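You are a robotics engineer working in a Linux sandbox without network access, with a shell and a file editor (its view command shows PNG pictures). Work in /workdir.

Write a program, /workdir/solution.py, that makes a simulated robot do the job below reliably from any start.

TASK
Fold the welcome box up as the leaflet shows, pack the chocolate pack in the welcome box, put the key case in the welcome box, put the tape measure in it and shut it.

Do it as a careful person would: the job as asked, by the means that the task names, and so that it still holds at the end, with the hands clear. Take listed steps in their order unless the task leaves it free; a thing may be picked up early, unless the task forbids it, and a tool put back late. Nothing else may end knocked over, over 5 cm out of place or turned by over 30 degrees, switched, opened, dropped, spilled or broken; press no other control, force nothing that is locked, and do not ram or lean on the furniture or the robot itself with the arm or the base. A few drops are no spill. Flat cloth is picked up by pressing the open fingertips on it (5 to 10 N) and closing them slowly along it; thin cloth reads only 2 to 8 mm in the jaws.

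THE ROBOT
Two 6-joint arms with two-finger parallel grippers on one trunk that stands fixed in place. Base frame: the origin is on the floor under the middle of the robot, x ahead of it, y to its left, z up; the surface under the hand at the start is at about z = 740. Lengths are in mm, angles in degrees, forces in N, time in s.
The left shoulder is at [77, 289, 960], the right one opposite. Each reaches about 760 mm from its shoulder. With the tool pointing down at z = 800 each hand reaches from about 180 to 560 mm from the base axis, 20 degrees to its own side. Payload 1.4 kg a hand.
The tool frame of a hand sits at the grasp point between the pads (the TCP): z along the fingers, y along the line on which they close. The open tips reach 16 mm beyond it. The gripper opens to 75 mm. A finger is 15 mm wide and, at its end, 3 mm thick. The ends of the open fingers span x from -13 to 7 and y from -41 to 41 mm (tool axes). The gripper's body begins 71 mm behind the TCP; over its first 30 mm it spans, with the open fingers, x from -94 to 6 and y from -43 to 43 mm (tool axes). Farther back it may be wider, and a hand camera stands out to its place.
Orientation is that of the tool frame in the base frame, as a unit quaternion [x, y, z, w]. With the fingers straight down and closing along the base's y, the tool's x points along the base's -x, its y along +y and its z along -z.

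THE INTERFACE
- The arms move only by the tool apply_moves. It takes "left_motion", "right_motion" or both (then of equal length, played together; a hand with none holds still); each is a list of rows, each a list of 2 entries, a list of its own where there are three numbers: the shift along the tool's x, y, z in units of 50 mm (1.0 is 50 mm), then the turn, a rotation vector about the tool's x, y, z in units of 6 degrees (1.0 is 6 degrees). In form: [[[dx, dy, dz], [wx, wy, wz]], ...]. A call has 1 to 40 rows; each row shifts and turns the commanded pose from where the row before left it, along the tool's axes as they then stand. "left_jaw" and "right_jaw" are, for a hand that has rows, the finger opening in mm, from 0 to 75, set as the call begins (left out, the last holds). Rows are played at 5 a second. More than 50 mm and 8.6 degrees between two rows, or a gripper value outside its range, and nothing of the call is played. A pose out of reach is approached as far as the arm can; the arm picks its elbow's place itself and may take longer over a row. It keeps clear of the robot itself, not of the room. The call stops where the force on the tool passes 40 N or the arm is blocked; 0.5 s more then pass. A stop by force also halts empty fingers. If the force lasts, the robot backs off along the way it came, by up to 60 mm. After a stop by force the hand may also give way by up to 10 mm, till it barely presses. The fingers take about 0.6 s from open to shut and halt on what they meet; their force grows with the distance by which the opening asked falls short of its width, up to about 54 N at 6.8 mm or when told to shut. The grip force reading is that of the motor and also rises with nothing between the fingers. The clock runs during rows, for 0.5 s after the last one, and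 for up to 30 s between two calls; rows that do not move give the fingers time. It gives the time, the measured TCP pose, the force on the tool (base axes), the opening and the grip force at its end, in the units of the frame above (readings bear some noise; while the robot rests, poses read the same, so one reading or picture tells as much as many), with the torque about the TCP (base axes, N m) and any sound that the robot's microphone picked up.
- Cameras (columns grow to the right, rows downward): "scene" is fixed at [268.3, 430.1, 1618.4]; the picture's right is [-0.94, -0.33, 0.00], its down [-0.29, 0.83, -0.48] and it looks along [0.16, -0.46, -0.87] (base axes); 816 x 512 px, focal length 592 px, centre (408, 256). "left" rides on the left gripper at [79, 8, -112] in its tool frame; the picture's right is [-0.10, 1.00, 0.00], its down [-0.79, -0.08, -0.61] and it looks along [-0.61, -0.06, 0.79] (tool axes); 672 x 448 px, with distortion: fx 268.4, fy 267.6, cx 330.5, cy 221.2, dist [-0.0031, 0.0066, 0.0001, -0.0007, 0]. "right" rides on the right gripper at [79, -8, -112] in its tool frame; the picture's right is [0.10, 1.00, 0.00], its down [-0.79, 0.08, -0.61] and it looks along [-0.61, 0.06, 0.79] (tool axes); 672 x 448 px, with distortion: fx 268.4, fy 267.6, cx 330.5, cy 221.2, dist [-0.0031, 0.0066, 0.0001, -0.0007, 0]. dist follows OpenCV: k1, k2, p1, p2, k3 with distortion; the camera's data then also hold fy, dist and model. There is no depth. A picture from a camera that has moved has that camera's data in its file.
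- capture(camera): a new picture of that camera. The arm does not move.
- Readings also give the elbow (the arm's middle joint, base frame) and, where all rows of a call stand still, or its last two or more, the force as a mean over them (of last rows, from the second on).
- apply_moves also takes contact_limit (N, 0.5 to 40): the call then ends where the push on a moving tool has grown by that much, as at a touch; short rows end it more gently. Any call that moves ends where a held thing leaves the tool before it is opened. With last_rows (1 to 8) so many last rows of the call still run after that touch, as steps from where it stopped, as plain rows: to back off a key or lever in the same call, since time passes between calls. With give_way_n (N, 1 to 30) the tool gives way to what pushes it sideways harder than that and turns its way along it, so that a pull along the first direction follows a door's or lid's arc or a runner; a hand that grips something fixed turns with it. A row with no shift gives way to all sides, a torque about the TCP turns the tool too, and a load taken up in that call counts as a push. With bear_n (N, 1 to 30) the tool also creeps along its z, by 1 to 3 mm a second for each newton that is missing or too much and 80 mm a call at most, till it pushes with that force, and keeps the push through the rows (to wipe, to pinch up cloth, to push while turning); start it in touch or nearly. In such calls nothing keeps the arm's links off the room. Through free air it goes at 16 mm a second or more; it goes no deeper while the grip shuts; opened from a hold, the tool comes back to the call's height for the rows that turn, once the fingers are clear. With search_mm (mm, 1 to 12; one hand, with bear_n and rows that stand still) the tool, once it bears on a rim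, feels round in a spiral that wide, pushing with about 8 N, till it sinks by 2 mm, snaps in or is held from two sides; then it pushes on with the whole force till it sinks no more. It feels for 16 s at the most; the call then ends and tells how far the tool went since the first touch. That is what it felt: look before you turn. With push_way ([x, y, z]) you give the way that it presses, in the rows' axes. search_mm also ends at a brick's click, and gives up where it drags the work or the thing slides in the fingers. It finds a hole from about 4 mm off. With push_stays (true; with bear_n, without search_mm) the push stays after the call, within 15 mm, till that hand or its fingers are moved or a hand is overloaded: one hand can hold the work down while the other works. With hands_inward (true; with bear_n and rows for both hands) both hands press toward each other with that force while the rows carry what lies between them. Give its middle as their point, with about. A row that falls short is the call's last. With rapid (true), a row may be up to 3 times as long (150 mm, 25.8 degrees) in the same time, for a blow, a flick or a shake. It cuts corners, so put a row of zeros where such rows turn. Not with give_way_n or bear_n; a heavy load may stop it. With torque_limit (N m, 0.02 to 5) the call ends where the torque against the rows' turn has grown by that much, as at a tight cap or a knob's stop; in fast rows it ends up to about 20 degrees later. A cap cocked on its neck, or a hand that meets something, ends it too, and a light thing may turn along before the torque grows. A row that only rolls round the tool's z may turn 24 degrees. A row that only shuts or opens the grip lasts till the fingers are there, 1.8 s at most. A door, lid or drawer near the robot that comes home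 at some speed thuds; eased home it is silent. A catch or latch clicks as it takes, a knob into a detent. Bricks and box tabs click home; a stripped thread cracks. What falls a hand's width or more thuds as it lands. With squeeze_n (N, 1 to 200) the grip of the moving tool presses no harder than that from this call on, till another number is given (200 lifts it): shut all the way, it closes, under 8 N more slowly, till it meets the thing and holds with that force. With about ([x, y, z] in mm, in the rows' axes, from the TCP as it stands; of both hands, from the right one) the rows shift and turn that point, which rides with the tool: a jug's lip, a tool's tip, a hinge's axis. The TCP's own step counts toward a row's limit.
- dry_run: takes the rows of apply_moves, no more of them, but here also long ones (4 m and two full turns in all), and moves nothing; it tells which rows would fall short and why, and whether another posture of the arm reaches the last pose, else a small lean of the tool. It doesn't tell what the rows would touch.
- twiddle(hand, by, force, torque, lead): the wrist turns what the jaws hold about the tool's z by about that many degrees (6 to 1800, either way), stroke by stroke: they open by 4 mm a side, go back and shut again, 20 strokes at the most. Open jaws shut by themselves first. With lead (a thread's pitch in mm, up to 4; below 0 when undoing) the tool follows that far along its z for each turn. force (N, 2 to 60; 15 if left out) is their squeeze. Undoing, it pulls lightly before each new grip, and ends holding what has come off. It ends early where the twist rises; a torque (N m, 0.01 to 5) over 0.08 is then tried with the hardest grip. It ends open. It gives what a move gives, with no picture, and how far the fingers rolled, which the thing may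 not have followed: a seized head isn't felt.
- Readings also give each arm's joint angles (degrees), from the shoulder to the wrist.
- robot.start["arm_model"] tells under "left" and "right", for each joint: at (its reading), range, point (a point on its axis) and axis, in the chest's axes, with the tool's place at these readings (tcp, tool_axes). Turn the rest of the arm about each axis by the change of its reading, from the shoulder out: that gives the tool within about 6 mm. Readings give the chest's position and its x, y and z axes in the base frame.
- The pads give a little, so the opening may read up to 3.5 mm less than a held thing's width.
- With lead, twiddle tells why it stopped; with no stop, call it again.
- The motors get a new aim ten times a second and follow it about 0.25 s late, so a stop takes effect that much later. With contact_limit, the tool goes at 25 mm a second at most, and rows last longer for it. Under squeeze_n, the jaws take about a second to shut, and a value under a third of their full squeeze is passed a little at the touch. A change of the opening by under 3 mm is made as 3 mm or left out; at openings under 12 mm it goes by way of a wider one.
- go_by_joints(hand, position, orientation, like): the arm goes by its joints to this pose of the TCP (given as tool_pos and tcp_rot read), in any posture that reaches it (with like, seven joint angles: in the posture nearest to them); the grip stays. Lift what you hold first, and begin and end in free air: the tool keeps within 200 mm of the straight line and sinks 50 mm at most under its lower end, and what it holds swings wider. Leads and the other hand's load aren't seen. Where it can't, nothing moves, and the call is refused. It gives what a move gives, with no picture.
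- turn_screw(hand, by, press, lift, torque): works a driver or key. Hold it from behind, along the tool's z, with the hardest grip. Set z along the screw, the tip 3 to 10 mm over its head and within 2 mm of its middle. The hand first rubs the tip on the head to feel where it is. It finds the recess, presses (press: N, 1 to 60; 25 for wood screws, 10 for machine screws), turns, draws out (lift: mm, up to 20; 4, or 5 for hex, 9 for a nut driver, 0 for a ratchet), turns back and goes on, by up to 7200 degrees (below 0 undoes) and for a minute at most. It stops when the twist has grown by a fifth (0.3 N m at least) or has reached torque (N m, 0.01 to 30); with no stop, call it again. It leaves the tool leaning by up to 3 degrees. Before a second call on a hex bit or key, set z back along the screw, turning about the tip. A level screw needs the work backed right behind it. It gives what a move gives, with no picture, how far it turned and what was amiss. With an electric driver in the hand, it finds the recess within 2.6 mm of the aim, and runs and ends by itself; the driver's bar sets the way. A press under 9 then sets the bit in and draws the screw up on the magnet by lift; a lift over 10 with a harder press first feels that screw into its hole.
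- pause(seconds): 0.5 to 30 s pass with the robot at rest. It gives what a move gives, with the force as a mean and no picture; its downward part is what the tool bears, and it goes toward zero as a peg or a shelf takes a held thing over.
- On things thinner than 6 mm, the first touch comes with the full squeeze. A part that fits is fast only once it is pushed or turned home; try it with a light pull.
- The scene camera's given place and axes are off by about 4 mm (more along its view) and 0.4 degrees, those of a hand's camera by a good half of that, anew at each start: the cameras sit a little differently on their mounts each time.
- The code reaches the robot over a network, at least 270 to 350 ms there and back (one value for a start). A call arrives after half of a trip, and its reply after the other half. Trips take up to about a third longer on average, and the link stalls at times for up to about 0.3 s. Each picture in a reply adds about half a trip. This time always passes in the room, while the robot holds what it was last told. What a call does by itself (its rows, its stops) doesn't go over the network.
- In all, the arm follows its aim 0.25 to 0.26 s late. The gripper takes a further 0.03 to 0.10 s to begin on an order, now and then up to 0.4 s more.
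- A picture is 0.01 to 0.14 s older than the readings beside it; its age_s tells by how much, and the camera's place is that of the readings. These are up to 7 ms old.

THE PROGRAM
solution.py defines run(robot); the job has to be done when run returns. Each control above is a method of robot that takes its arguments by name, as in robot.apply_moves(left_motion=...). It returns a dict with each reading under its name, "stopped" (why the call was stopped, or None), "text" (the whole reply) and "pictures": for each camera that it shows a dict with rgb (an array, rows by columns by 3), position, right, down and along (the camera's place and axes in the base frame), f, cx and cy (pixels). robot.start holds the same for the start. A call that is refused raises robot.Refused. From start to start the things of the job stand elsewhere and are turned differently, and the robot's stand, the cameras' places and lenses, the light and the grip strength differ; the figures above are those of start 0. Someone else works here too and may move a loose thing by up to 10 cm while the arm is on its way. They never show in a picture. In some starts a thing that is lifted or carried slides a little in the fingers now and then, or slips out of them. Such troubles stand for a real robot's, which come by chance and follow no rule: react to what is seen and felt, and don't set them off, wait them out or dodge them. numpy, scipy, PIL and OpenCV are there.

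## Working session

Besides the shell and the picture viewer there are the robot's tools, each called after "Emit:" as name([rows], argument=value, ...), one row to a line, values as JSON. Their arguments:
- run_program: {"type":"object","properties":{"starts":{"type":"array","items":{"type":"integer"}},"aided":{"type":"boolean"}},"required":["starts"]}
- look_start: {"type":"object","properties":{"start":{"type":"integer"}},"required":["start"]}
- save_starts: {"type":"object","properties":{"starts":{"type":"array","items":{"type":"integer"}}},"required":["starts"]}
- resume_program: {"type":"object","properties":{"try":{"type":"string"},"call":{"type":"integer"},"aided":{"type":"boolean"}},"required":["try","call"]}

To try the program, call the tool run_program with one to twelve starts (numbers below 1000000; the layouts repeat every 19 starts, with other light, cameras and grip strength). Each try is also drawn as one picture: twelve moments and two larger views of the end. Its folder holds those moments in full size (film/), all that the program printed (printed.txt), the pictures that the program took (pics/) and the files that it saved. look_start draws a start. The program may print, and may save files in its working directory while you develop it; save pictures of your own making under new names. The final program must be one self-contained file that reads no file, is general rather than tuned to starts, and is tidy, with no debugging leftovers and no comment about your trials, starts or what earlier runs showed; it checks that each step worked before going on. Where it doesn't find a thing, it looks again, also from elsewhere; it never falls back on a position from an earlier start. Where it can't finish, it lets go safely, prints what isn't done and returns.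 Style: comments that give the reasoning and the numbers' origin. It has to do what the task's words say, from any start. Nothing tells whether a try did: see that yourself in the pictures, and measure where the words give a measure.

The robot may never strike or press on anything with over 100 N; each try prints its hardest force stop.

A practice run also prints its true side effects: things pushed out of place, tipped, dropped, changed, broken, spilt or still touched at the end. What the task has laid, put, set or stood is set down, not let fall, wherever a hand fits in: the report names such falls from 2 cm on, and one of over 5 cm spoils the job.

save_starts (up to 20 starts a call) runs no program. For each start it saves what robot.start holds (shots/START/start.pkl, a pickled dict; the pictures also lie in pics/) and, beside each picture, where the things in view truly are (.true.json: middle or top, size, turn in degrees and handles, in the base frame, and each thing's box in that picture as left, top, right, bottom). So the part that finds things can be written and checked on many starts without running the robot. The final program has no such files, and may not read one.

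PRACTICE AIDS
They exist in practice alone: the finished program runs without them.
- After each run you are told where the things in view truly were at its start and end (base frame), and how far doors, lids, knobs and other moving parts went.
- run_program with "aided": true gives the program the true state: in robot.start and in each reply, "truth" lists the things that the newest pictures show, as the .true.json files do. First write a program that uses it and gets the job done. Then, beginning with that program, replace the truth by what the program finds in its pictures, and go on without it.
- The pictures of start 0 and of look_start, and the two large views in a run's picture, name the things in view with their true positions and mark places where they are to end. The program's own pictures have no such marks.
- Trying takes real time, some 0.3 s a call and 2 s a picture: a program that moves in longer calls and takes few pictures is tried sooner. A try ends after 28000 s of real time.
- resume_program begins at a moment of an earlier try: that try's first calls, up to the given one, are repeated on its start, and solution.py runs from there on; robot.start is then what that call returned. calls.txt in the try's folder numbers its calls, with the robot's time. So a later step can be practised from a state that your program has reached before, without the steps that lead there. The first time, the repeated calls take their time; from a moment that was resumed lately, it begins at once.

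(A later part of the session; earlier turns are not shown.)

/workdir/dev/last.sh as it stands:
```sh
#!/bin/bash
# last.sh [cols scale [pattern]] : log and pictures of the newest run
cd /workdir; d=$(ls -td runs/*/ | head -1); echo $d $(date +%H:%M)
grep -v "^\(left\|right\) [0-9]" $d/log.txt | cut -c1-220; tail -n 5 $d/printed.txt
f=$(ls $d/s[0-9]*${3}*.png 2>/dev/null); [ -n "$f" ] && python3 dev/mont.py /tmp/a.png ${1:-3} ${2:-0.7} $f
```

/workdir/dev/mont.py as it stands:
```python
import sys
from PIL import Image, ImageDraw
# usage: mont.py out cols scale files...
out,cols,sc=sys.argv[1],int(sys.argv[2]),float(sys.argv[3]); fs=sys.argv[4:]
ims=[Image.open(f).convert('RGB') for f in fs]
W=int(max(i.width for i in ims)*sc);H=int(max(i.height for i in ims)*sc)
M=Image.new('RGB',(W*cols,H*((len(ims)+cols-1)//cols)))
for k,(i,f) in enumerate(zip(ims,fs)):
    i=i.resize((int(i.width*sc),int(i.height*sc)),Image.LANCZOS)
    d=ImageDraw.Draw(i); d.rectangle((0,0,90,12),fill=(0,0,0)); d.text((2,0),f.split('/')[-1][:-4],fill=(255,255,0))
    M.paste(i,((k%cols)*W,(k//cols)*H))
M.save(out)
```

Emit:
resume_program(try="019_start2", call=45, aided=true)

```text
start 2: the program ran to its end; ended at 112 s after 16 calls; force stops 0; side effects: welcome box is still touched; picture: runs/021_start2/film.png
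truly, at the start (base frame, mm): welcome box middle [370.0, 42.0, 741.0], turned -98.0 degrees; chocolate pack middle [313.0, -299.0, 748.0], turned 97.0 degrees; welcome box inside top [373.0, 42.0, 743.0], turned -98.0 degrees; key case middle [379.0, 376.0, 748.0], turned -167.0 degrees; tape measure middle [575.0, 325.0, 748.0], turned -155.0 degrees; welcome box left wall top middle [394.0, 216.0, 741.0], turned to 0.0 degrees (shut 90.0, open 0.0); welcome box left inner wall middle [399.0, 253.0, 741.0], turned to 0.0 degrees (shut 90.0, open 0.0); welcome box left outer wall middle [389.0, 179.0, 741.0], turned to -0.0 degrees (shut 90.0, open 0.0); welcome box left front ear middle [296.0, 180.0, 741.0], turned to -0.0 degrees (shut 90.0, open 0.0); welcome box left back ear middle [478.0, 155.0, 741.0], turned to 0.0 degrees (shut 90.0, open 0.0); welcome box right front ear middle [261.0, -70.0, 741.0], turned to -0.0 degrees (shut 90.0, open 0.0); welcome box right outer wall middle [350.0, -95.0, 741.0], turned to -0.0 degrees (shut 90.0, open 0.0); welcome box right wall top middle [345.0, -132.0, 741.0], turned to 0.0 degrees (shut 90.0, open 0.0); welcome box right inner wall middle [340.0, -169.0, 741.0], turned to 0.0 degrees (shut 90.0, open 0.0); welcome box front wall middle [277.0, 55.0, 741.0], turned to 0.0 degrees (shut 90.0, open 0.0); welcome box left lid wing middle [570.0, 133.0, 741.0], turned to 0.0 degrees (shut 90.0, open 0.0)
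truly, at the end (base frame, mm): welcome box middle [400.0, 63.0, 741.0], turned -176.0 degrees; chocolate pack middle [313.0, -299.0, 748.0], turned 97.0 degrees; welcome box inside top [400.0, 59.0, 743.0], turned -176.0 degrees; key case middle [379.0, 376.0, 748.0], turned -167.0 degrees; tape measure middle [575.0, 325.0, 748.0], turned -155.0 degrees; welcome box front wall middle [393.0, 156.0, 742.0], turned to 0.5 degrees (shut 90.0, open 0.0); welcome box tuck flap middle [420.0, -210.0, 742.0], turned to 0.7 degrees (shut 90.0, open 0.0); welcome box left front ear middle [519.0, 164.0, 742.0], turned to 0.1 degrees (shut 90.0, open 0.0); welcome box right front ear middle [267.0, 146.0, 742.0], turned to 0.0 degrees (shut 90.0, open 0.0); welcome box back wall middle [407.0, -30.0, 742.0], turned to 0.6 degrees (shut 90.0, open 0.0); welcome box lid middle [414.0, -122.0, 742.0], turned to -0.9 degrees (shut 90.0, open 0.0); welcome box left outer wall middle [537.0, 73.0, 742.0], turned to 0.0 degrees (shut 90.0, open 0.0); welcome box right outer wall middle [262.0, 53.0, 742.0], turned to 0.0 degrees (shut 90.0, open 0.0); welcome box left wall top middle [575.0, 76.0, 742.0], turned to 0.1 degrees (shut 90.0, open 0.0); welcome box right wall top middle [224.0, 50.0, 742.0], turned to 0.0 degrees (shut 90.0, open 0.0); welcome box right lid wing middle [296.0, -131.0, 742.0], turned to -0.0 degrees (shut 90.0, open 0.0)
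truly, parts that move: welcome box left wall top turns from 90 (shut) to 0 (open) degrees: 0 at the start, 0 to 0.1 on the way, 0.1 at the end; welcome box left inner wall turns from 90 (shut) to 0 (open) degrees: 0 at the start, 0 to 0 on the way, 0 at the end; welcome box left outer wall turns from 90 (shut) to 0 (open) degrees: -0 at the start, -0 to -0 on the way, 0 at the end; welcome box left front ear turns from 90 (shut) to 0 (open) degrees: -0 at the start, -0 to 0.1 on the way, 0.1 at the end; welcome box left back ear turns from 90 (shut) to 0 (open) degrees: 0 at the start, 0 to 0 on the way, 0 at the end; welcome box right front ear turns from 90 (shut) to 0 (open) degrees: -0 at the start, -0 to -0 on the way, 0 at the end; welcome box right outer wall turns from 90 (shut) to 0 (open) degrees: -0 at the start, -0 to -0 on the way, 0 at the end; welcome box right wall top turns from 90 (shut) to 0 (open) degrees: 0 at the start, 0 to 0 on the way, 0 at the end
```

```bash
cd /workdir; dev/last.sh 2 0.8
```

```text
runs/021_start2/ 20:56
#49 above L (-35,1,13) d(0,1,1) F(0.1,0.1,-0.1) R (293,0,12) d(-1,0,-0) F(0.1,-0.1,0.1) |  box 400,63,742 y-86 t0
#51 hold L (-36,0,1) d(-3,0,-2) F(0.7,-0.1,-13.9) R (291,-1,1) d(0,-1,-0) F(0.0,-0.2,-0.4) |  box 400,63,741 y-86 t0
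#53 pre L (-35,0,1) d(-2,0,-2) F(2.7,0.0,-14.0) R (282,-1,2) d(-3,-1,0) F(-3.9,0.1,0.4) |  box 400,63,741 y-86 t0
#54 t4 R (281,0,21) d(-2,0,2) F(-4.2,0.4,0.0) | B=2 lid=2 box 400,63,741 y-86 t0
#55 t8 R (279,0,40) d(-2,0,3) F(-4.3,0.0,-0.8) | B=5 lid=5 tuck=1 box 400,63,741 y-86 t0
#56 t12 R (275,-1,59) d(-3,-1,4) F(-3.8,0.2,1.3) | B=7 lid=7 tuck=2 box 400,63,741 y-86 t0
#57 t16 R (271,-1,77) d(-4,-1,5) F(-3.9,0.4,0.4) | B=9 lid=9 tuck=3 box 400,63,741 y-86 t0
#58 t20 R (253,-1,95) d(-16,-1,6) F(-1.0,0.5,1.6) | B=1 lid=-1 tuck=1 box 400,63,741 y-86 t0
#61 rel L (-36,0,1) d(-3,0,-2) F(0.9,-0.2,-14.3) R (305,-2,63) d(0,-2,-1) F(0.1,-0.1,0.6) | B=1 lid=-1 tuck=1 box 400,63,741 y-86 t0
== checkpoint lifted call 61 t 111.1
```

```bash
cd /workdir; ls; ls dev dev/p; wc -l dev/p/*.py dev/*.py; cat dev/build.sh dev/last.sh
```

```text
__pycache__
dev
pics
runs
shots
solution.py
start0
dev:
build.sh
dbg.py
e1.py
e2.py
e3.py
e4.py
e5.py
e6.py
e7.py
e8.py
e9.py
kin.py
last.sh
lib0.py
mont.py
p
rect.py
t1.py
t10.py
t11.py
t12.py
t13.py
t2.py
t3.py
t4.py
t5.py
t6.py
t7.py
t8.py
t9.py
vis0.py

dev/p:
10_geom.py
20_arm.py
30_blank.py
40_vision.py
45_fingers.py
50_rig.py
60_survey.py
70_slide.py
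   88 dev/p/10_geom.py
  115 dev/p/20_arm.py
   72 dev/p/30_blank.py
  126 dev/p/40_vision.py
   29 dev/p/45_fingers.py
  187 dev/p/50_rig.py
   48 dev/p/60_survey.py
   51 dev/p/70_slide.py
   59 dev/dbg.py
   19 dev/e1.py
   19 dev/e2.py
   28 dev/e3.py
    9 dev/e4.py
   25 dev/e5.py
   16 dev/e6.py
    6 dev/e7.py
   17 dev/e8.py
   28 dev/e9.py
   26 dev/kin.py
   35 dev/lib0.py
   12 dev/mont.py
   21 dev/rect.py
   12 dev/t1.py
   11 dev/t10.py
   10 dev/t11.py
   30 dev/t12.py
   16 dev/t13.py
   10 dev/t2.py
   19 dev/t3.py
   17 dev/t4.py
   23 dev/t5.py
   18 dev/t6.py
    7 dev/t7.py
   20 dev/t8.py
   12 dev/t9.py
   42 dev/vis0.py
 1283 total
#!/bin/bash
# build.sh experiment.py [checkpoint.pkl]
cd /workdir
cat dev/p/*.py dev/dbg.py $1 > solution.py
if [ -n "$2" ]; then echo "CKPT='$(base64 -w0 $2)'" >> solution.py; python3 -c "import pickle;print('resume at call',pickle.load(open('$2','rb'))['n'])"; fi
python3 -m py_compile solution.py
#!/bin/bash
# last.sh [cols scale [pattern]] : log and pictures of the newest run
cd /workdir; d=$(ls -td runs/*/ | head -1); echo $d $(date +%H:%M)
grep -v "^\(left\|right\) [0-9]" $d/log.txt | cut -c1-220; tail -n 5 $d/printed.txt
f=$(ls $d/s[0-9]*${3}*.png 2>/dev/null); [ -n "$f" ] && python3 dev/mont.py /tmp/a.png ${1:-3} ${2:-0.7} $f
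```

```bash
cd /workdir; cat dev/p/10_geom.py dev/p/20_arm.py dev/p/30_blank.py
```

```text
import cv2
import numpy as np
from scipy import ndimage
from scipy.optimize import least_squares
from scipy.spatial.transform import Rotation

HANDS = ("left", "right")
SIDE = {"left": 1, "right": -1}
OTHER = {"left": "right", "right": "left"}
TABLE = 740.0   # height of the table; the calibration ties both arms to this plane
CARD = 2.7      # thickness of the card
TIP = np.array([-0.5, 0.0, 15.5])   # the middle of the shut fingertips' end, in the tool frame
UP = np.array([0.0, 0.0, 1.0])


class GiveUp(Exception):
    """A step could not be done; the text says what is left undone."""


# ---------------------------------------------------------------- poses as 4 x 4 matrices

def pose(position=(0, 0, 0), rotation=None):
    T = np.eye(4)
    T[:3, 3] = position
    if rotation is not None:
        T[:3, :3] = rotation
    return T


def turn(vector):
    """The rotation matrix of a rotation vector in degrees."""
    v = np.radians(np.asarray(vector, float))
    angle = np.sqrt(v @ v)
    if angle < 1e-12:
        return np.eye(3)
    x, y, z = v / angle
    K = np.array([[0, -z, y], [z, 0, -x], [-y, x, 0]])
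    return np.eye(3) + np.sin(angle) * K + (1 - np.cos(angle)) * K @ K


def turn_of(R):
    """The rotation vector, in degrees, of a rotation matrix."""
    return np.degrees(cv2.Rodrigues(np.ascontiguousarray(R))[0].ravel()) if np.trace(R) < 2.9 else \
        np.degrees(np.array([R[2, 1] - R[1, 2], R[0, 2] - R[2, 0], R[1, 0] - R[0, 1]]) * (9 - np.trace(R)) / 12)


def inv(T):
    return pose(-T[:3, :3].T @ T[:3, 3], T[:3, :3].T)


def carry(T, points):
    return np.asarray(points, float) @ T[:3, :3].T + T[:3, 3]


def small(six):
    """A pose from three shifts and a rotation vector."""
    return pose(six[:3], turn(six[3:]))


def gap(A, B):
    """B as seen from A, as three shifts and a rotation vector."""
    D = inv(A) @ B
    return np.r_[D[:3, 3], turn_of(D[:3, :3])]


def between(A, B, t):
    return A @ small(t * gap(A, B))


def unit(v):
    v = np.asarray(v, float)
    return v / np.linalg.norm(v)


def sind(angle):
    return np.sin(np.radians(angle))


def cosd(angle):
    return np.cos(np.radians(angle))


DOWN = np.diag([-1.0, 1.0, -1.0])


def attitude(yaw=0.0, pitch=0.0, roll=0.0):
    """A hand that faces `yaw`, its fingers swung from straight down by `pitch` to its front and `roll` to its left."""
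    return turn([0, 0, yaw]) @ turn([roll, 0, 0]) @ turn([0, -pitch, 0]) @ DOWN


# ---------------------------------------------------------------- the arms and their hidden errors

JOINTS = [0, 1, 3, 4, 5, 6]     # the third of the seven listed joints is a fixed dummy
# What a joint lags behind its aim through friction (degrees), as measured in free moves.
JOINT_LAG = np.array([0.08, 0.40, 0.40, 0.28, 0.24, 0.22])
# How far a joint gives per N m (degrees); the readings' torque against the lag shows 80 and 10 N m per radian.
JOINT_GIVE = np.degrees(1 / np.array([80, 80, 80, 10, 10, 10]))
# Spread of an arm's hidden errors: joint zeros, mount of the arm, mount of the hand, sag per N m.
ARM_SPREAD = np.r_[[1.2, 2.5, 2.5, 2.5, 1.5, 2.5], [5] * 3, [0.7] * 3, [2] * 3, [0.5] * 3, [0.01, 0.15, 0.2, 0.6, 0.6, 0.6]]
ARM_STATES = len(ARM_SPREAD)


class Arm:
    """Kinematics of one arm. `errors` turn what the motors read into where the hand truly is."""

    def __init__(self, model, chest):
        self.zero = np.array(model["at"])[JOINTS]
        self.limits = np.array(model["range"])[JOINTS]
        self.points = carry(chest, np.array(model["point"])[JOINTS])
        self.axes = np.array([unit(chest[:3, :3] @ a) for a in np.array(model["axis"])[JOINTS]])
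        self.tool = chest @ pose(model["tcp"], Rotation.from_matrix(np.array(model["tool_axes"]).T).as_matrix())

    def forward(self, q):
        """The tool's pose and each joint's point and axis."""
        R, t, points, axes = np.eye(3), np.zeros(3), [], []
        for point, axis, angle in zip(self.points, self.axes, q - self.zero):
            points.append(R @ point + t)
            axes.append(R @ axis)
            step = turn(axis * angle)
            t, R = t + R @ (point - step @ point), R @ step
        return pose(t, R) @ self.tool, np.array(points), np.array(axes)

    def inverse(self, T, q):
        """Joint angles for a pose, starting from q, and their distance from the nearest stop (below 0: out of reach)."""
        q = np.array(q, float)
        for _ in range(40):
            now, points, axes = self.forward(q)
            miss = np.r_[T[:3, 3] - now[:3, 3], 200 * np.radians(turn_of(T[:3, :3] @ now[:3, :3].T))]
            if miss @ miss < 4e-4:
                return q, min((q - self.limits[:, 0]).min(), (self.limits[:, 1] - q).min())
            J = np.vstack([np.cross(axes, now[:3, 3] - points).T, 200 * axes.T])
            step = np.degrees(np.linalg.solve(J.T @ J + 4 * np.eye(6), J.T @ miss))
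            q += step * min(1, 20 / abs(step).max())
        return q, -99.0

    def giving(self, q):
        """How far the command must lead each joint (degrees) per newton that the fingertips push along x, y and z."""
        T, points, axes = self.forward(q)
        return JOINT_GIVE[:, None] * np.cross(axes, carry(T, TIP) - points) / 1000

    def weight(self, q):
        """Rough torque of the arm's own weight at each joint (N m), from guessed link masses."""
        T, p, axes = self.forward(q)
        masses = np.array([0, 1.4, 1.0, 0.45, 0.4, 0.7])
        middles = np.array([p[0], (p[1] + p[2]) / 2, (p[2] + p[3]) / 2, p[4], p[5], 0.8 * p[5] + 0.2 * T[:3, 3]])
        levers = np.array([masses[i:] @ (middles[i:] - p[i]) for i in range(6)])
        return (np.cross(levers, [0, 0, -9.81e-3]) * axes).sum(1)

    def mount(self, errors):
        return pose(self.points[0]) @ small(errors[6:12]) @ pose(-self.points[0])

    def true_pose(self, q, errors, weight=None):
        weight = self.weight(q) if weight is None else weight
        return self.mount(errors) @ self.forward(q + errors[:6] + errors[18:] * weight)[0] @ small(errors[12:18])

    def aim(self, T, q, errors):
        """The motor angles that truly bring the hand to T, and their distance from the stops."""
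        bent, reach = self.inverse(inv(self.mount(errors)) @ T @ inv(small(errors[12:18])), q + errors[:6])
        q = bent - errors[:6]
        q = q - errors[18:] * self.weight(q)
        return q, -99.0 if reach == -99.0 else min((q - self.limits[:, 0]).min(), (self.limits[:, 1] - q).min())


class Belief:
    """A Kalman filter over both arms' hidden errors, the scene camera's error and the box's place."""

    PART = {"left": slice(0, ARM_STATES), "right": slice(ARM_STATES, 2 * ARM_STATES),
            "scene": slice(2 * ARM_STATES, 2 * ARM_STATES + 6), "box": slice(2 * ARM_STATES + 6, 2 * ARM_STATES + 9)}

    def __init__(self):
        spread = np.r_[ARM_SPREAD, ARM_SPREAD, [4, 4, 6, 0.4, 0.4, 0.4], [30, 30, 10]]
        self.mean = np.zeros(len(spread))
        self.cov = np.diag(spread ** 2)

    def box(self, mean=None):
        """The box's frame: origin on the table under the middle of its floor, x to its back wall, y to its left."""
        x, y, yaw = (self.mean if mean is None else mean)[self.PART["box"]]
        return pose([x, y, TABLE], turn([0, 0, yaw]))

    def box_moved(self, shift, angle, to=None):
        """Forget the box's place by so many mm and degrees; `to` is where it is thought to be now."""
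        part = self.PART["box"]
        self.cov[part, part] += np.diag([shift, shift, angle]) ** 2.0
        if to is not None:
            self.mean[part] = to

    def linear(self, predict, parts):
        """A predicted pose and how it changes with the states of the named parts."""
        T = predict(self.mean)
        H = np.zeros((6, len(self.mean)))
        for part in parts:
            for i in range(self.PART[part].start, self.PART[part].stop):
                nudged = self.mean.copy()
                nudged[i] += 0.05
                H[:, i] = gap(T, predict(nudged)) / 0.05
        return T, H

    def learn(self, H, prior, change, posterior):
        """Take over a fit that moved a predicted pose by `change` and shrank its covariance to `posterior`."""
        gain = self.cov @ H.T @ np.linalg.inv(prior)
        self.mean = self.mean + gain @ change
        self.cov = self.cov - gain @ (prior - posterior) @ gain.T
        self.cov = (self.cov + self.cov.T) / 2


# ---------------------------------------------------------------- the box's panels

# Each panel of the blank: its parent, a point and the direction of its crease (turning about it folds the panel up),
# and its outline, all in the box's frame with the blank flat. Measured from rectified pictures and fitted to 0.3 mm.
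# An outline point marked True begins a cut edge that shows against the table.
def _left_panels():
    return {
        "front ear": ("front", (0, 100), (1, 0), [(-62.5, 100, False), (-62.5, 154.7, True), (-110, 154.7, True),
                                                  (-122.7, 131, True), (-125.9, 100, False)]),
        "back ear": ("back", (0, 100), (1, 0), [(125.9, 100, True), (122.7, 131, True), (110, 154.7, True),
                                                (62.5, 154.7, False), (62.5, 100, False)]),
        "outer": ("floor", (0, 103), (1, 0), [(60, 103, False), (60, 157, True), (60, 172.5, False), (-60, 172.5, True),
                                              (-60, 157, False), (-60, 103, False)]),
        "top": ("outer", (0, 172.5), (1, 0), [(56, 172.5, False), (56, 179.2, False), (-56, 179.2, False),
                                              (-56, 172.5, False)]),
        "inner": ("top", (0, 179.2), (1, 0), [(55.6, 179.2, True), (53, 245.5, True), (42, 245.5, False), (20, 245.5, True),
                                              (-20, 245.5, False), (-42, 245.5, True), (-53, 245.5, True),
                                              (-55.6, 179.2, False)]),
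        "wing": ("lid", (0, 92.5), (1, 0), [(235.3, 92.5, True), (214.4, 152.1, True), (177.4, 152.1, True),
                                            (166, 143.4, True), (155, 134.6, True), (140.2, 119, True), (132.5, 104, False),
                                            (131, 92.5, False)]),
    }


PANELS = {
    "floor": (None, None, None, [(59.3, -103, False), (59.3, 103, False), (-59.3, 103, False), (-59.3, -103, False)]),
    "front": ("floor", (-59.3, 0), (0, 1), [(-59.3, -100, False), (-59.3, 100, False), (-127.5, 100, True), (-127.5, 11, False),
                                            (-118, 5, False), (-118, -5, False), (-127.5, -11, True), (-127.5, -100, False)]),
    "back": ("floor", (59.3, 0), (0, -1), [(127.8, -100, False), (127.8, 100, False), (59.3, 100, False), (59.3, -100, False)]),
    "lid": ("back", (127.8, 0), (0, -1), [(241.5, -92.5, False), (241.5, 92.5, False), (127.8, 92.5, False),
                                          (127.8, -92.5, False)]),
    "tuck": ("lid", (241.5, 0), (0, -1), [(241.5, -87.6, True), (282.4, -87.6, True), (291, -86, True), (298, -81.4, True),
                                          (302.7, -74.4, True), (304.5, -66, True), (304.5, 66, True), (302.7, 74.4, True),
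                                          (298, 81.4, True), (291, 86, True), (282.4, 87.6, True), (241.5, 87.6, False)]),
}
for _name, (_parent, _point, _axis, _line) in _left_panels().items():
    _own = _parent in ("outer", "top")
    PANELS["left " + _name] = ("left " * _own + _parent, _point, _axis, _line)
    # Mirrored and run through backwards, so that every outline goes anticlockwise.
    PANELS["right " + _name] = ("right " * _own + _parent, (0, -_point[1]), (-1, 0),
                                [(x, -y, _line[i - 1][2]) for i, (x, y, _) in reversed(list(enumerate(_line)))])


def panel_poses(angles):
    """Where each panel lies in the box's frame when the creases stand at `angles` (degrees, 0 if not named)."""
    poses = {}
    for name, (parent, point, axis, _) in PANELS.items():
        if parent is None:
            poses[name] = np.eye(4)
        else:
            hinge = np.array([*point, CARD / 2])
            R = turn(np.array([*axis, 0.0]) * angles.get(name, 0.0))
            poses[name] = poses[parent] @ pose(hinge - R @ hinge, R)
    return poses


def edge_points(names, step=5.0, every=False):
    """Points on the panels' cut edges (on all edges with `every`), the outward direction at each and its panel."""
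    points, outward, owners = [], [], []
    for name in names:
        line = PANELS[name][3]
        for a, b in zip(line, line[1:] + line[:1]):
            if a[2] or every:
                along = np.array([b[0] - a[0], b[1] - a[1], 0.0])
                count = max(1, int(np.linalg.norm(along) / step))
                for t in (np.arange(count) + 0.5) / count:
                    points.append(np.array([a[0], a[1], CARD]) + t * along)
                    outward.append(unit([along[1], -along[0], 0]))
                    owners.append(name)
    return np.array(points), np.array(outward), np.array(owners)
```

```bash
cd /workdir; cat dev/p/50_rig.py dev/p/70_slide.py dev/e9.py dev/dbg.py
```

```text
# ---------------------------------------------------------------- moving the hands by their true poses

ROW_TIME = 0.2


def tip_at(point, rotation, on_tool=TIP):
    """The tool pose that puts a point of the tool on `point`."""
    return pose(np.asarray(point, float) - rotation @ on_tool, rotation)


class Rig:
    """Both arms and the cameras. Poses are true ones; the hidden errors and the joints' friction are made up for."""

    def __init__(self, robot):
        self.robot, self.reply = robot, robot.start
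        axes = Rotation.from_matrix(np.array(self.reply["chest axes"]).T).as_matrix()
        self.arms = {h: Arm(self.reply["arm_model"][h], pose(self.reply["chest position"], axes)) for h in HANDS}
        self.belief = Belief()
        self.camera = dict(CAMERA_MOUNT)
        self.wanted, self.lead, self.command, self.goal, self.push = {}, {}, {}, {}, {}
        for hand in HANDS:
            self.take_over(hand)

    def errors(self, hand, mean=None):
        return (self.belief.mean if mean is None else mean)[Belief.PART[hand]]

    def read_pose(self, hand):
        return pose(self.reply[hand + "_tool_pos"], Rotation.from_quat(self.reply[hand + "_tcp_rot"]).as_matrix())

    def joints(self, hand, read=None):
        """Motor angles, from the tool's pose because that reads finer than the angles do."""
        listed = np.array(self.reply[hand + "_joint angles"])[JOINTS]
        return self.arms[hand].inverse(self.read_pose(hand) if read is None else read, listed)[0]

    def where(self, hand):
        return self.arms[hand].true_pose(self.joints(hand), self.errors(hand))

    def force(self, hand):
        return np.array(self.reply[hand + "_force"], float)

    def width(self, hand):
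        return self.reply[hand + "_grip_width"]

    def take_over(self, hand):
        """Rows are steps from the commanded pose, which no reading tells: set it to where the hand is."""
        try:
            self.reply = self.robot.go_by_joints(hand=hand, position=list(self.reply[hand + "_tool_pos"]),
                                                 orientation=list(self.reply[hand + "_tcp_rot"]),
                                                 like=list(self.reply[hand + "_joint angles"]))
        except self.robot.Refused:
            pass
        self.rest(hand)

    def rest(self, hand):
        self.command[hand], self.wanted[hand] = self.read_pose(hand), self.joints(hand)
        self.lead[hand], self.goal[hand], self.push[hand] = np.zeros(6), self.where(hand), np.zeros(3)

    def tip(self, hand):
        return carry(self.where(hand), TIP)

    def load(self, hand):
        """The force that the fingertips put on what they touch, from how far the joints lag their command."""
        q = self.joints(hand)
        lag = self.arms[hand].inverse(self.command[hand], q)[0] - q - self.lead[hand]
        return np.linalg.lstsq(self.arms[hand].giving(q) / JOINT_LAG[:, None], lag / JOINT_LAG, rcond=None)[0]

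    def reach(self, hand, poses):
        """The least distance of any joint from its stop over these poses (degrees; below 0: out of reach)."""
        q, least = self.wanted[hand], np.inf
        for T in poses:
            q, room = self.arms[hand].aim(T, q, self.errors(hand))
            least = min(least, room)
            if room < 0:
                break
        return least

    def _row(self, hand, q):
        """The row that takes the command to motor angles q plus the lead that friction and the push need."""
        arm = self.arms[hand]
        aim = arm.forward(q + self.lead[hand] + arm.giving(q) @ self.push[hand])[0]
        step = gap(self.command[hand], aim)
        self.command[hand], self.wanted[hand] = aim, q
        return [(step[:3] / 50).tolist(), (step[3:] / 6).tolist()]

    def _send(self, rows, jaws, options):
        count = max(len(r) for r in rows.values())
        for first in range(0, count, 40):
            call = {h + "_motion": r[first:first + 40] for h, r in rows.items()}
            call.update({h + "_jaw": float(w) for h, w in jaws.items()})
            self.reply = self.robot.apply_moves(**call, **options)
            if "out of reach" in self.reply["text"]:
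                for hand in rows:
                    self.rest(hand)
                raise GiveUp("an arm fell short of its pose")
            if self.reply["stopped"]:
                for hand in rows:
                    self.rest(hand)
                return False
        return True

    def move(self, paths, speed=120.0, jaws=None, wait=0, push=None, **options):
        """Take each hand through its poses (lists of equal length, passed together) at `speed` mm/s.

        `push` gives the force that a hand's tips are to exert, for the last pose or for each; it lasts until it is changed.
        Gives False if the call was stopped."""
        jaws, push = jaws or {}, push or {}
        paths = {h: [self.goal[h]] + (list(p) if isinstance(p, list) else [p]) for h, p in paths.items()}
        legs = max([len(p) for p in paths.values()], default=2 if push else 0)
        paths.update({h: [self.goal[h]] * legs for h in push if h not in paths})
        forces = {}
        for hand in paths:
            asked = np.array(push.get(hand, self.push[hand]), float)
            forces[hand] = np.linspace(self.push[hand], asked, legs) if asked.ndim == 1 else np.vstack([self.push[hand], asked])
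        dense = {h: [] for h in paths}
        for leg in range(1, legs):
            gaps = np.array([gap(p[leg - 1], p[leg]) for p in paths.values()])
            shift, angle = np.linalg.norm(gaps[:, :3], axis=1).max(), np.linalg.norm(gaps[:, 3:], axis=1).max()
            rise = max(np.linalg.norm(f[leg] - f[leg - 1]) for f in forces.values())
            # A turn counts as 3 mm a degree. A row may turn 8.6 degrees at most, and each newton turns it by up to 1.5.
            count = int(np.ceil(max(max(shift, 3 * angle) / (speed * ROW_TIME), (angle + 1.5 * rise) / 6.5, 1e-6)))
            for hand, path in paths.items():
                f = forces[hand]
                dense[hand] += [(between(path[leg - 1], path[leg], t), f[leg - 1] + t * (f[leg] - f[leg - 1]))
                                for t in np.arange(1, count + 1) / count]
        angles = {}
        for hand, stations in dense.items():
            q, angles[hand] = self.wanted[hand], []
            for T, _ in stations:
                q, room = self.arms[hand].aim(T, q, self.errors(hand))
                if room < 0.5:
                    raise GiveUp(f"the {hand} hand cannot reach {np.round(T[:3, 3])} (joints {np.round(q)})")
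                angles[hand].append(q)
        rows = {}
        for hand, qs in angles.items():
            rows[hand] = []
            for q, (_, force) in zip(qs, dense[hand]):
                self.lead[hand] = np.clip(self.lead[hand] + 3 * (q - self.wanted[hand]), -JOINT_LAG, JOINT_LAG)
                self.push[hand] = force
                rows[hand].append(self._row(hand, q))
            self.goal[hand] = paths[hand][-1]
        still = [[0.0] * 3, [0.0] * 3]
        count = max([len(r) for r in rows.values()], default=0) + wait
        rows = {h: (rows.get(h, []) + [still] * count)[:count] for h in {*rows, *jaws}}
        return self._send(rows, jaws, options)

    def settle(self, *hands, within=0.8):
        """Nudge free hands until the readings put them on their goals."""
        for _ in range(3):
            off = [h for h in hands if np.linalg.norm(gap(self.goal[h], self.where(h))[:3]) > within]
            if not off:
                return
            rows = {}
            for hand in off:
                q = self.arms[hand].aim(self.goal[hand], self.wanted[hand], self.errors(hand))[0]
                miss, lead = q - self.joints(hand), self.lead[hand]
                # A joint that must turn back first has to cross its friction band.
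                back = (miss * lead < 0) & (abs(miss) > 0.08)
                self.lead[hand] = np.clip(np.where(back, 0.7 * np.sign(miss) * JOINT_LAG, lead + 0.8 * miss), -1.5, 1.5)
                rows[hand] = [self._row(hand, q)]
            self._send(rows, {}, {})

    def look(self, name):
        return Picture(name, self.robot.capture(camera=name)["pictures"][name])

    def viewpoint(self, picture):
        """A function from the filter's state to the true pose of the camera that took a picture."""
        if picture.name == "scene":
            return lambda mean: picture.given @ small(mean[Belief.PART["scene"]])
        hand, arm = picture.name, self.arms[picture.name]
        q = self.joints(hand, picture.given @ inv(CAMERA_MOUNT[hand]))
        weight = arm.weight(q)
        return lambda mean: arm.true_pose(q, self.errors(hand, mean), weight) @ self.camera[hand]

    def sight_blank(self, picture, panels=PANELS):
        """Learn from the edges of panels that lie flat. Gives the number of edge points that fit."""
        camera = self.viewpoint(picture)
        T, H = self.belief.linear(lambda mean: inv(self.belief.box(mean)) @ camera(mean), [picture.name, "box"])
        # Play in the joints shifts a hand's camera by about 0.7 mm and 0.15 degrees from picture to picture.
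        play = [0.01] * 6 if picture.name == "scene" else [0.7] * 3 + [0.15] * 3
        prior = H @ self.belief.cov @ H.T + np.diag(play) ** 2
        change, cov, count = fit_flat_edges(picture, T, prior, *edge_points(panels)[:2])
        if count >= 25:
            self.belief.learn(H, prior, change, cov)
        self.last_fit = change
        return count


# ---------------------------------------------------------------- sliding the blank about

def place_of(B):
    return np.array([B[0, 3], B[1, 3], np.degrees(np.arctan2(B[1, 0], B[0, 0]))])


def box_at(place):
    return pose([place[0], place[1], TABLE], turn([0, 0, place[2]]))


def resting(point, rotation, opening=0.0):
    """The tool pose whose lowest fingertip corner is at the height of `point`, the tips' middle right above it."""
    T = tip_at(point, rotation)
    T[2, 3] += 5.5 * abs(rotation[2, 0]) + (3 + opening / 2) * abs(rotation[2, 1])
    return T


def needed_pitch(hand, point):
    """Straight down, a hand reaches 480 mm from its shoulder; leaning gains 4 mm a degree. This keeps 50 mm in hand."""
    return max(0.0, (np.hypot(point[0] - 60, point[1] - 300 * SIDE[hand]) - 430) / 4)


def swing_blank(rig, goal):
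    """Turn and shift the flat blank between two fingertips that stand in opposite corners of its outline."""
    start = place_of(rig.belief.box())
    way = np.sign(goal[2] - start[2])
    near = "left" if way > 0 else "right"

    def hands(place, inward, height):
        poses = {}
        for hand in HANDS:
            corner = np.array([way * (65.0 - 0.4 * inward), 159.0 - inward, 0]) * SIDE[hand]
            point = carry(box_at(place), corner + [0, 0, height])
            poses[hand] = resting(point, attitude(-60 * way if hand == near else 0, needed_pitch(hand, point)))
        return poses

    def through(*stations):
        return {h: [s[h] for s in stations] for h in HANDS}

    rig.move(through(hands(start, -12, 60), hands(start, -12, 8)), 160, jaws=dict.fromkeys(HANDS, 0))
    rig.move(through(hands(start, -12, -2), hands(start, 8, -2)), 40)
    state(rig,'in')
    rig.move(through(*[hands(start + t * (goal - start), 8, -2) for t in np.linspace(0, 1, 13)[1:]]), 90)
    tips = {h: carry(rig.where(h), TIP) for h in HANDS}
    line = tips["left"] - tips["right"]
    place = np.r_[(tips["left"] + tips["right"])[:2] / 2, np.degrees(np.arctan2(line[1], line[0]) - np.arctan2(159, way * 65))]
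    rig.belief.box_moved(4, 2, place)
    state(rig,'there')
    rig.move(through(hands(place, -10, 0), hands(place, -10, 50)), 100)
class Across:
    """The upright plane across a crease: w runs outward on the side of `hand`, z up."""
    def __init__(self, rig, hand, outward, along=0.0):
        B = rig.belief.box()
        self.out = B[:3, :3] @ np.array([*outward, 0.0])
        self.origin = B[:3, 3] + along * np.cross(self.out, UP) * SIDE[hand]
        self.yaw = np.degrees(np.arctan2(self.out[1], self.out[0])) - 90 * SIDE[hand]
        self.side = SIDE[hand]
    def at(self, w, z, elevation, pitch=0.0, outer=0.0):
        return tip_at(self.origin + w * self.out + z * UP, attitude(self.yaw, pitch, self.side * (elevation - 90)), TIP + [0, self.side * outer, 0])
    def force(self, w, z):
        return w * self.out + z * UP

def run(robot):
    rig=restore(robot)
    A='right' if rig.belief.mean[-1]<0 else 'left'; H=OTHER[A]
    a=Across(rig,A,(1,0)); h=Across(rig,H,(-1,0))
    rig.move({H:[h.at(35,80,45),h.at(35,12,45)],A:[a.at(320,80,84),a.at(316,10,84,outer=23)]},160,jaws={H:0,A:40})
    rig.settle(A,H); state(rig,'above')
    rig.move({H:h.at(35,1,45,outer=3),A:a.at(314,-1,84,outer=23)},40)
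    rig.move({},push={H:h.force(0,-14)}); state(rig,'hold')
    P=4.5
    rig.move({A:a.at(302,-1,84,outer=20)},30)
    rig.move({A:a.at(304.5,0,84,outer=20)},push={A:a.force(-P,0),H:h.force(-2,-14)}); state(rig,'pre')
    for t in (4,8,12,16,20):
        rig.move({A:a.at(59.3+244*cosd(t),244*sind(t),84-t/2,outer=20)},40,push={A:a.force(-P,min(1,t/12))}); state(rig,'t%d'%t,[A])
    rig.move({A:a.at(325,60,80,outer=20)},80,push={A:np.zeros(3),H:h.force(0,-14)}); snap(rig,'rel','scene',A)
    checkpoint(rig,'lifted')


import pickle, base64, time, traceback
np.set_printoptions(precision=1, suppress=True, linewidth=200)
_LOG = open('log.txt', 'w')
def log(*a):
    print(*a, file=_LOG); _LOG.flush()
class Counting:
    def __init__(s, robot, n=0):
        s._r, s.n, s.start, s.Refused, s.truth, s.calls = robot, n, robot.start, robot.Refused, robot.start.get('truth'), []
    def __getattr__(s, name):
        f = getattr(s._r, name)
        def call(**kw):
            s.n += 1
            r = f(**kw)
            s.truth = r.get('truth') or s.truth
            if r.get('stopped'): log('   #%d STOPPED' % s.n, r['stopped'])
            ex = [l for l in r['text'].split('\n') if not l.startswith(('time_s', 'left_', 'right_', 'left joints', 'right joints', 'chest', 'taken', 'truth', 'stopped'))]
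            if ex and name != 'capture': log('   #%d' % s.n, ex)
            return r
        return call
_ABB = {'front wall': 'F', 'back wall': 'B', 'lid': 'lid', 'tuck flap': 'tuck'}
for _s in ('left', 'right'):
    for _a, _b in (('front ear', 'fe'), ('back ear', 'be'), ('outer wall', 'o'), ('wall top', 't'), ('inner wall', 'i'), ('lid wing', 'w')): _ABB[_s + ' ' + _a] = _s[0].upper() + _b
def truth(rig):
    tr = rig.robot.truth or []
    d = {_ABB[t['name'][12:]]: round(t['now']) for t in tr if 'now' in t}
    b = [t for t in tr if t['name'] == 'welcome box']
    return ' '.join('%s=%d' % (k, d[k]) for k in _ABB.values() if k in d and d[k] != 0) + (' box %d,%d,%d y%d t%d' % (*b[0]['centre'], b[0]['yaw'] + 90, b[0].get('tilt', 0)) if b else '')
def vec(v, n=0): return '(' + ','.join('%.*f' % (n, x) for x in v).replace('-0,', '0,') + ')'
def state(rig, label='', hands=HANDS):
    B = inv(rig.belief.box()); s = ''
    for h in hands:
        w = carry(B @ rig.where(h), TIP); g = carry(B @ rig.goal[h], TIP)
        s += ' %s %s d%s F%s' % (h[0].upper(), vec(w), vec(w - g), vec(B[:3, :3] @ rig.load(h), 1))
    log('#%d %s%s | %s' % (rig.robot.n, label, s, truth(rig)))
def snap(rig, label, *cams):
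    for c in cams or ('scene',):
        r = rig.robot.capture(camera=c)['pictures'][c]
        cv2.imwrite('s%03d_%s_%s.png' % (rig.robot.n, label, c[0]), r['rgb'][..., ::-1])
    state(rig, label)
def checkpoint(rig, name, extra=None):
    d = {k: v for k, v in rig.__dict__.items() if k not in ('robot', 'reply', 'arms', 'belief')}
    d['reply'] = {k: v for k, v in rig.reply.items() if k not in ('pictures', 'truth')}
    pickle.dump(dict(d=d, arms={h: a.__dict__ for h, a in rig.arms.items()}, belief=rig.belief.__dict__, n=rig.robot.n, extra=extra), open('ck_%s.pkl' % name, 'wb'))
    log('== checkpoint', name, 'call', rig.robot.n, 't', rig.reply['time_s'])
def restore(robot):
    c = pickle.loads(base64.b64decode(CKPT)); rig = Rig.__new__(Rig); rig.__dict__.update(c['d'])
    rig.robot = Counting(robot, c['n']); rig.arms = {}
    for h, a in c['arms'].items():
        rig.arms[h] = Arm.__new__(Arm); rig.arms[h].__dict__.update(a)
    rig.belief = Belief(); rig.belief.__dict__.update(c['belief']); rig.extra = c['extra']
    if not hasattr(rig, 'push'): rig.push = {h: np.zeros(3) for h in HANDS}
    return rig
def true_angles(rig):
    return {t['name'][12:].replace(' wall', '').replace(' flap', '').replace('lid wing', 'wing'): t['now'] for t in rig.robot.truth if 'now' in t}
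def true_box(rig):
    b = [t for t in rig.robot.truth if t['name'] == 'welcome box'][0]
    return pose([*b['centre'][:2], TABLE], turn([0, 0, b['yaw'] + 90]))
```

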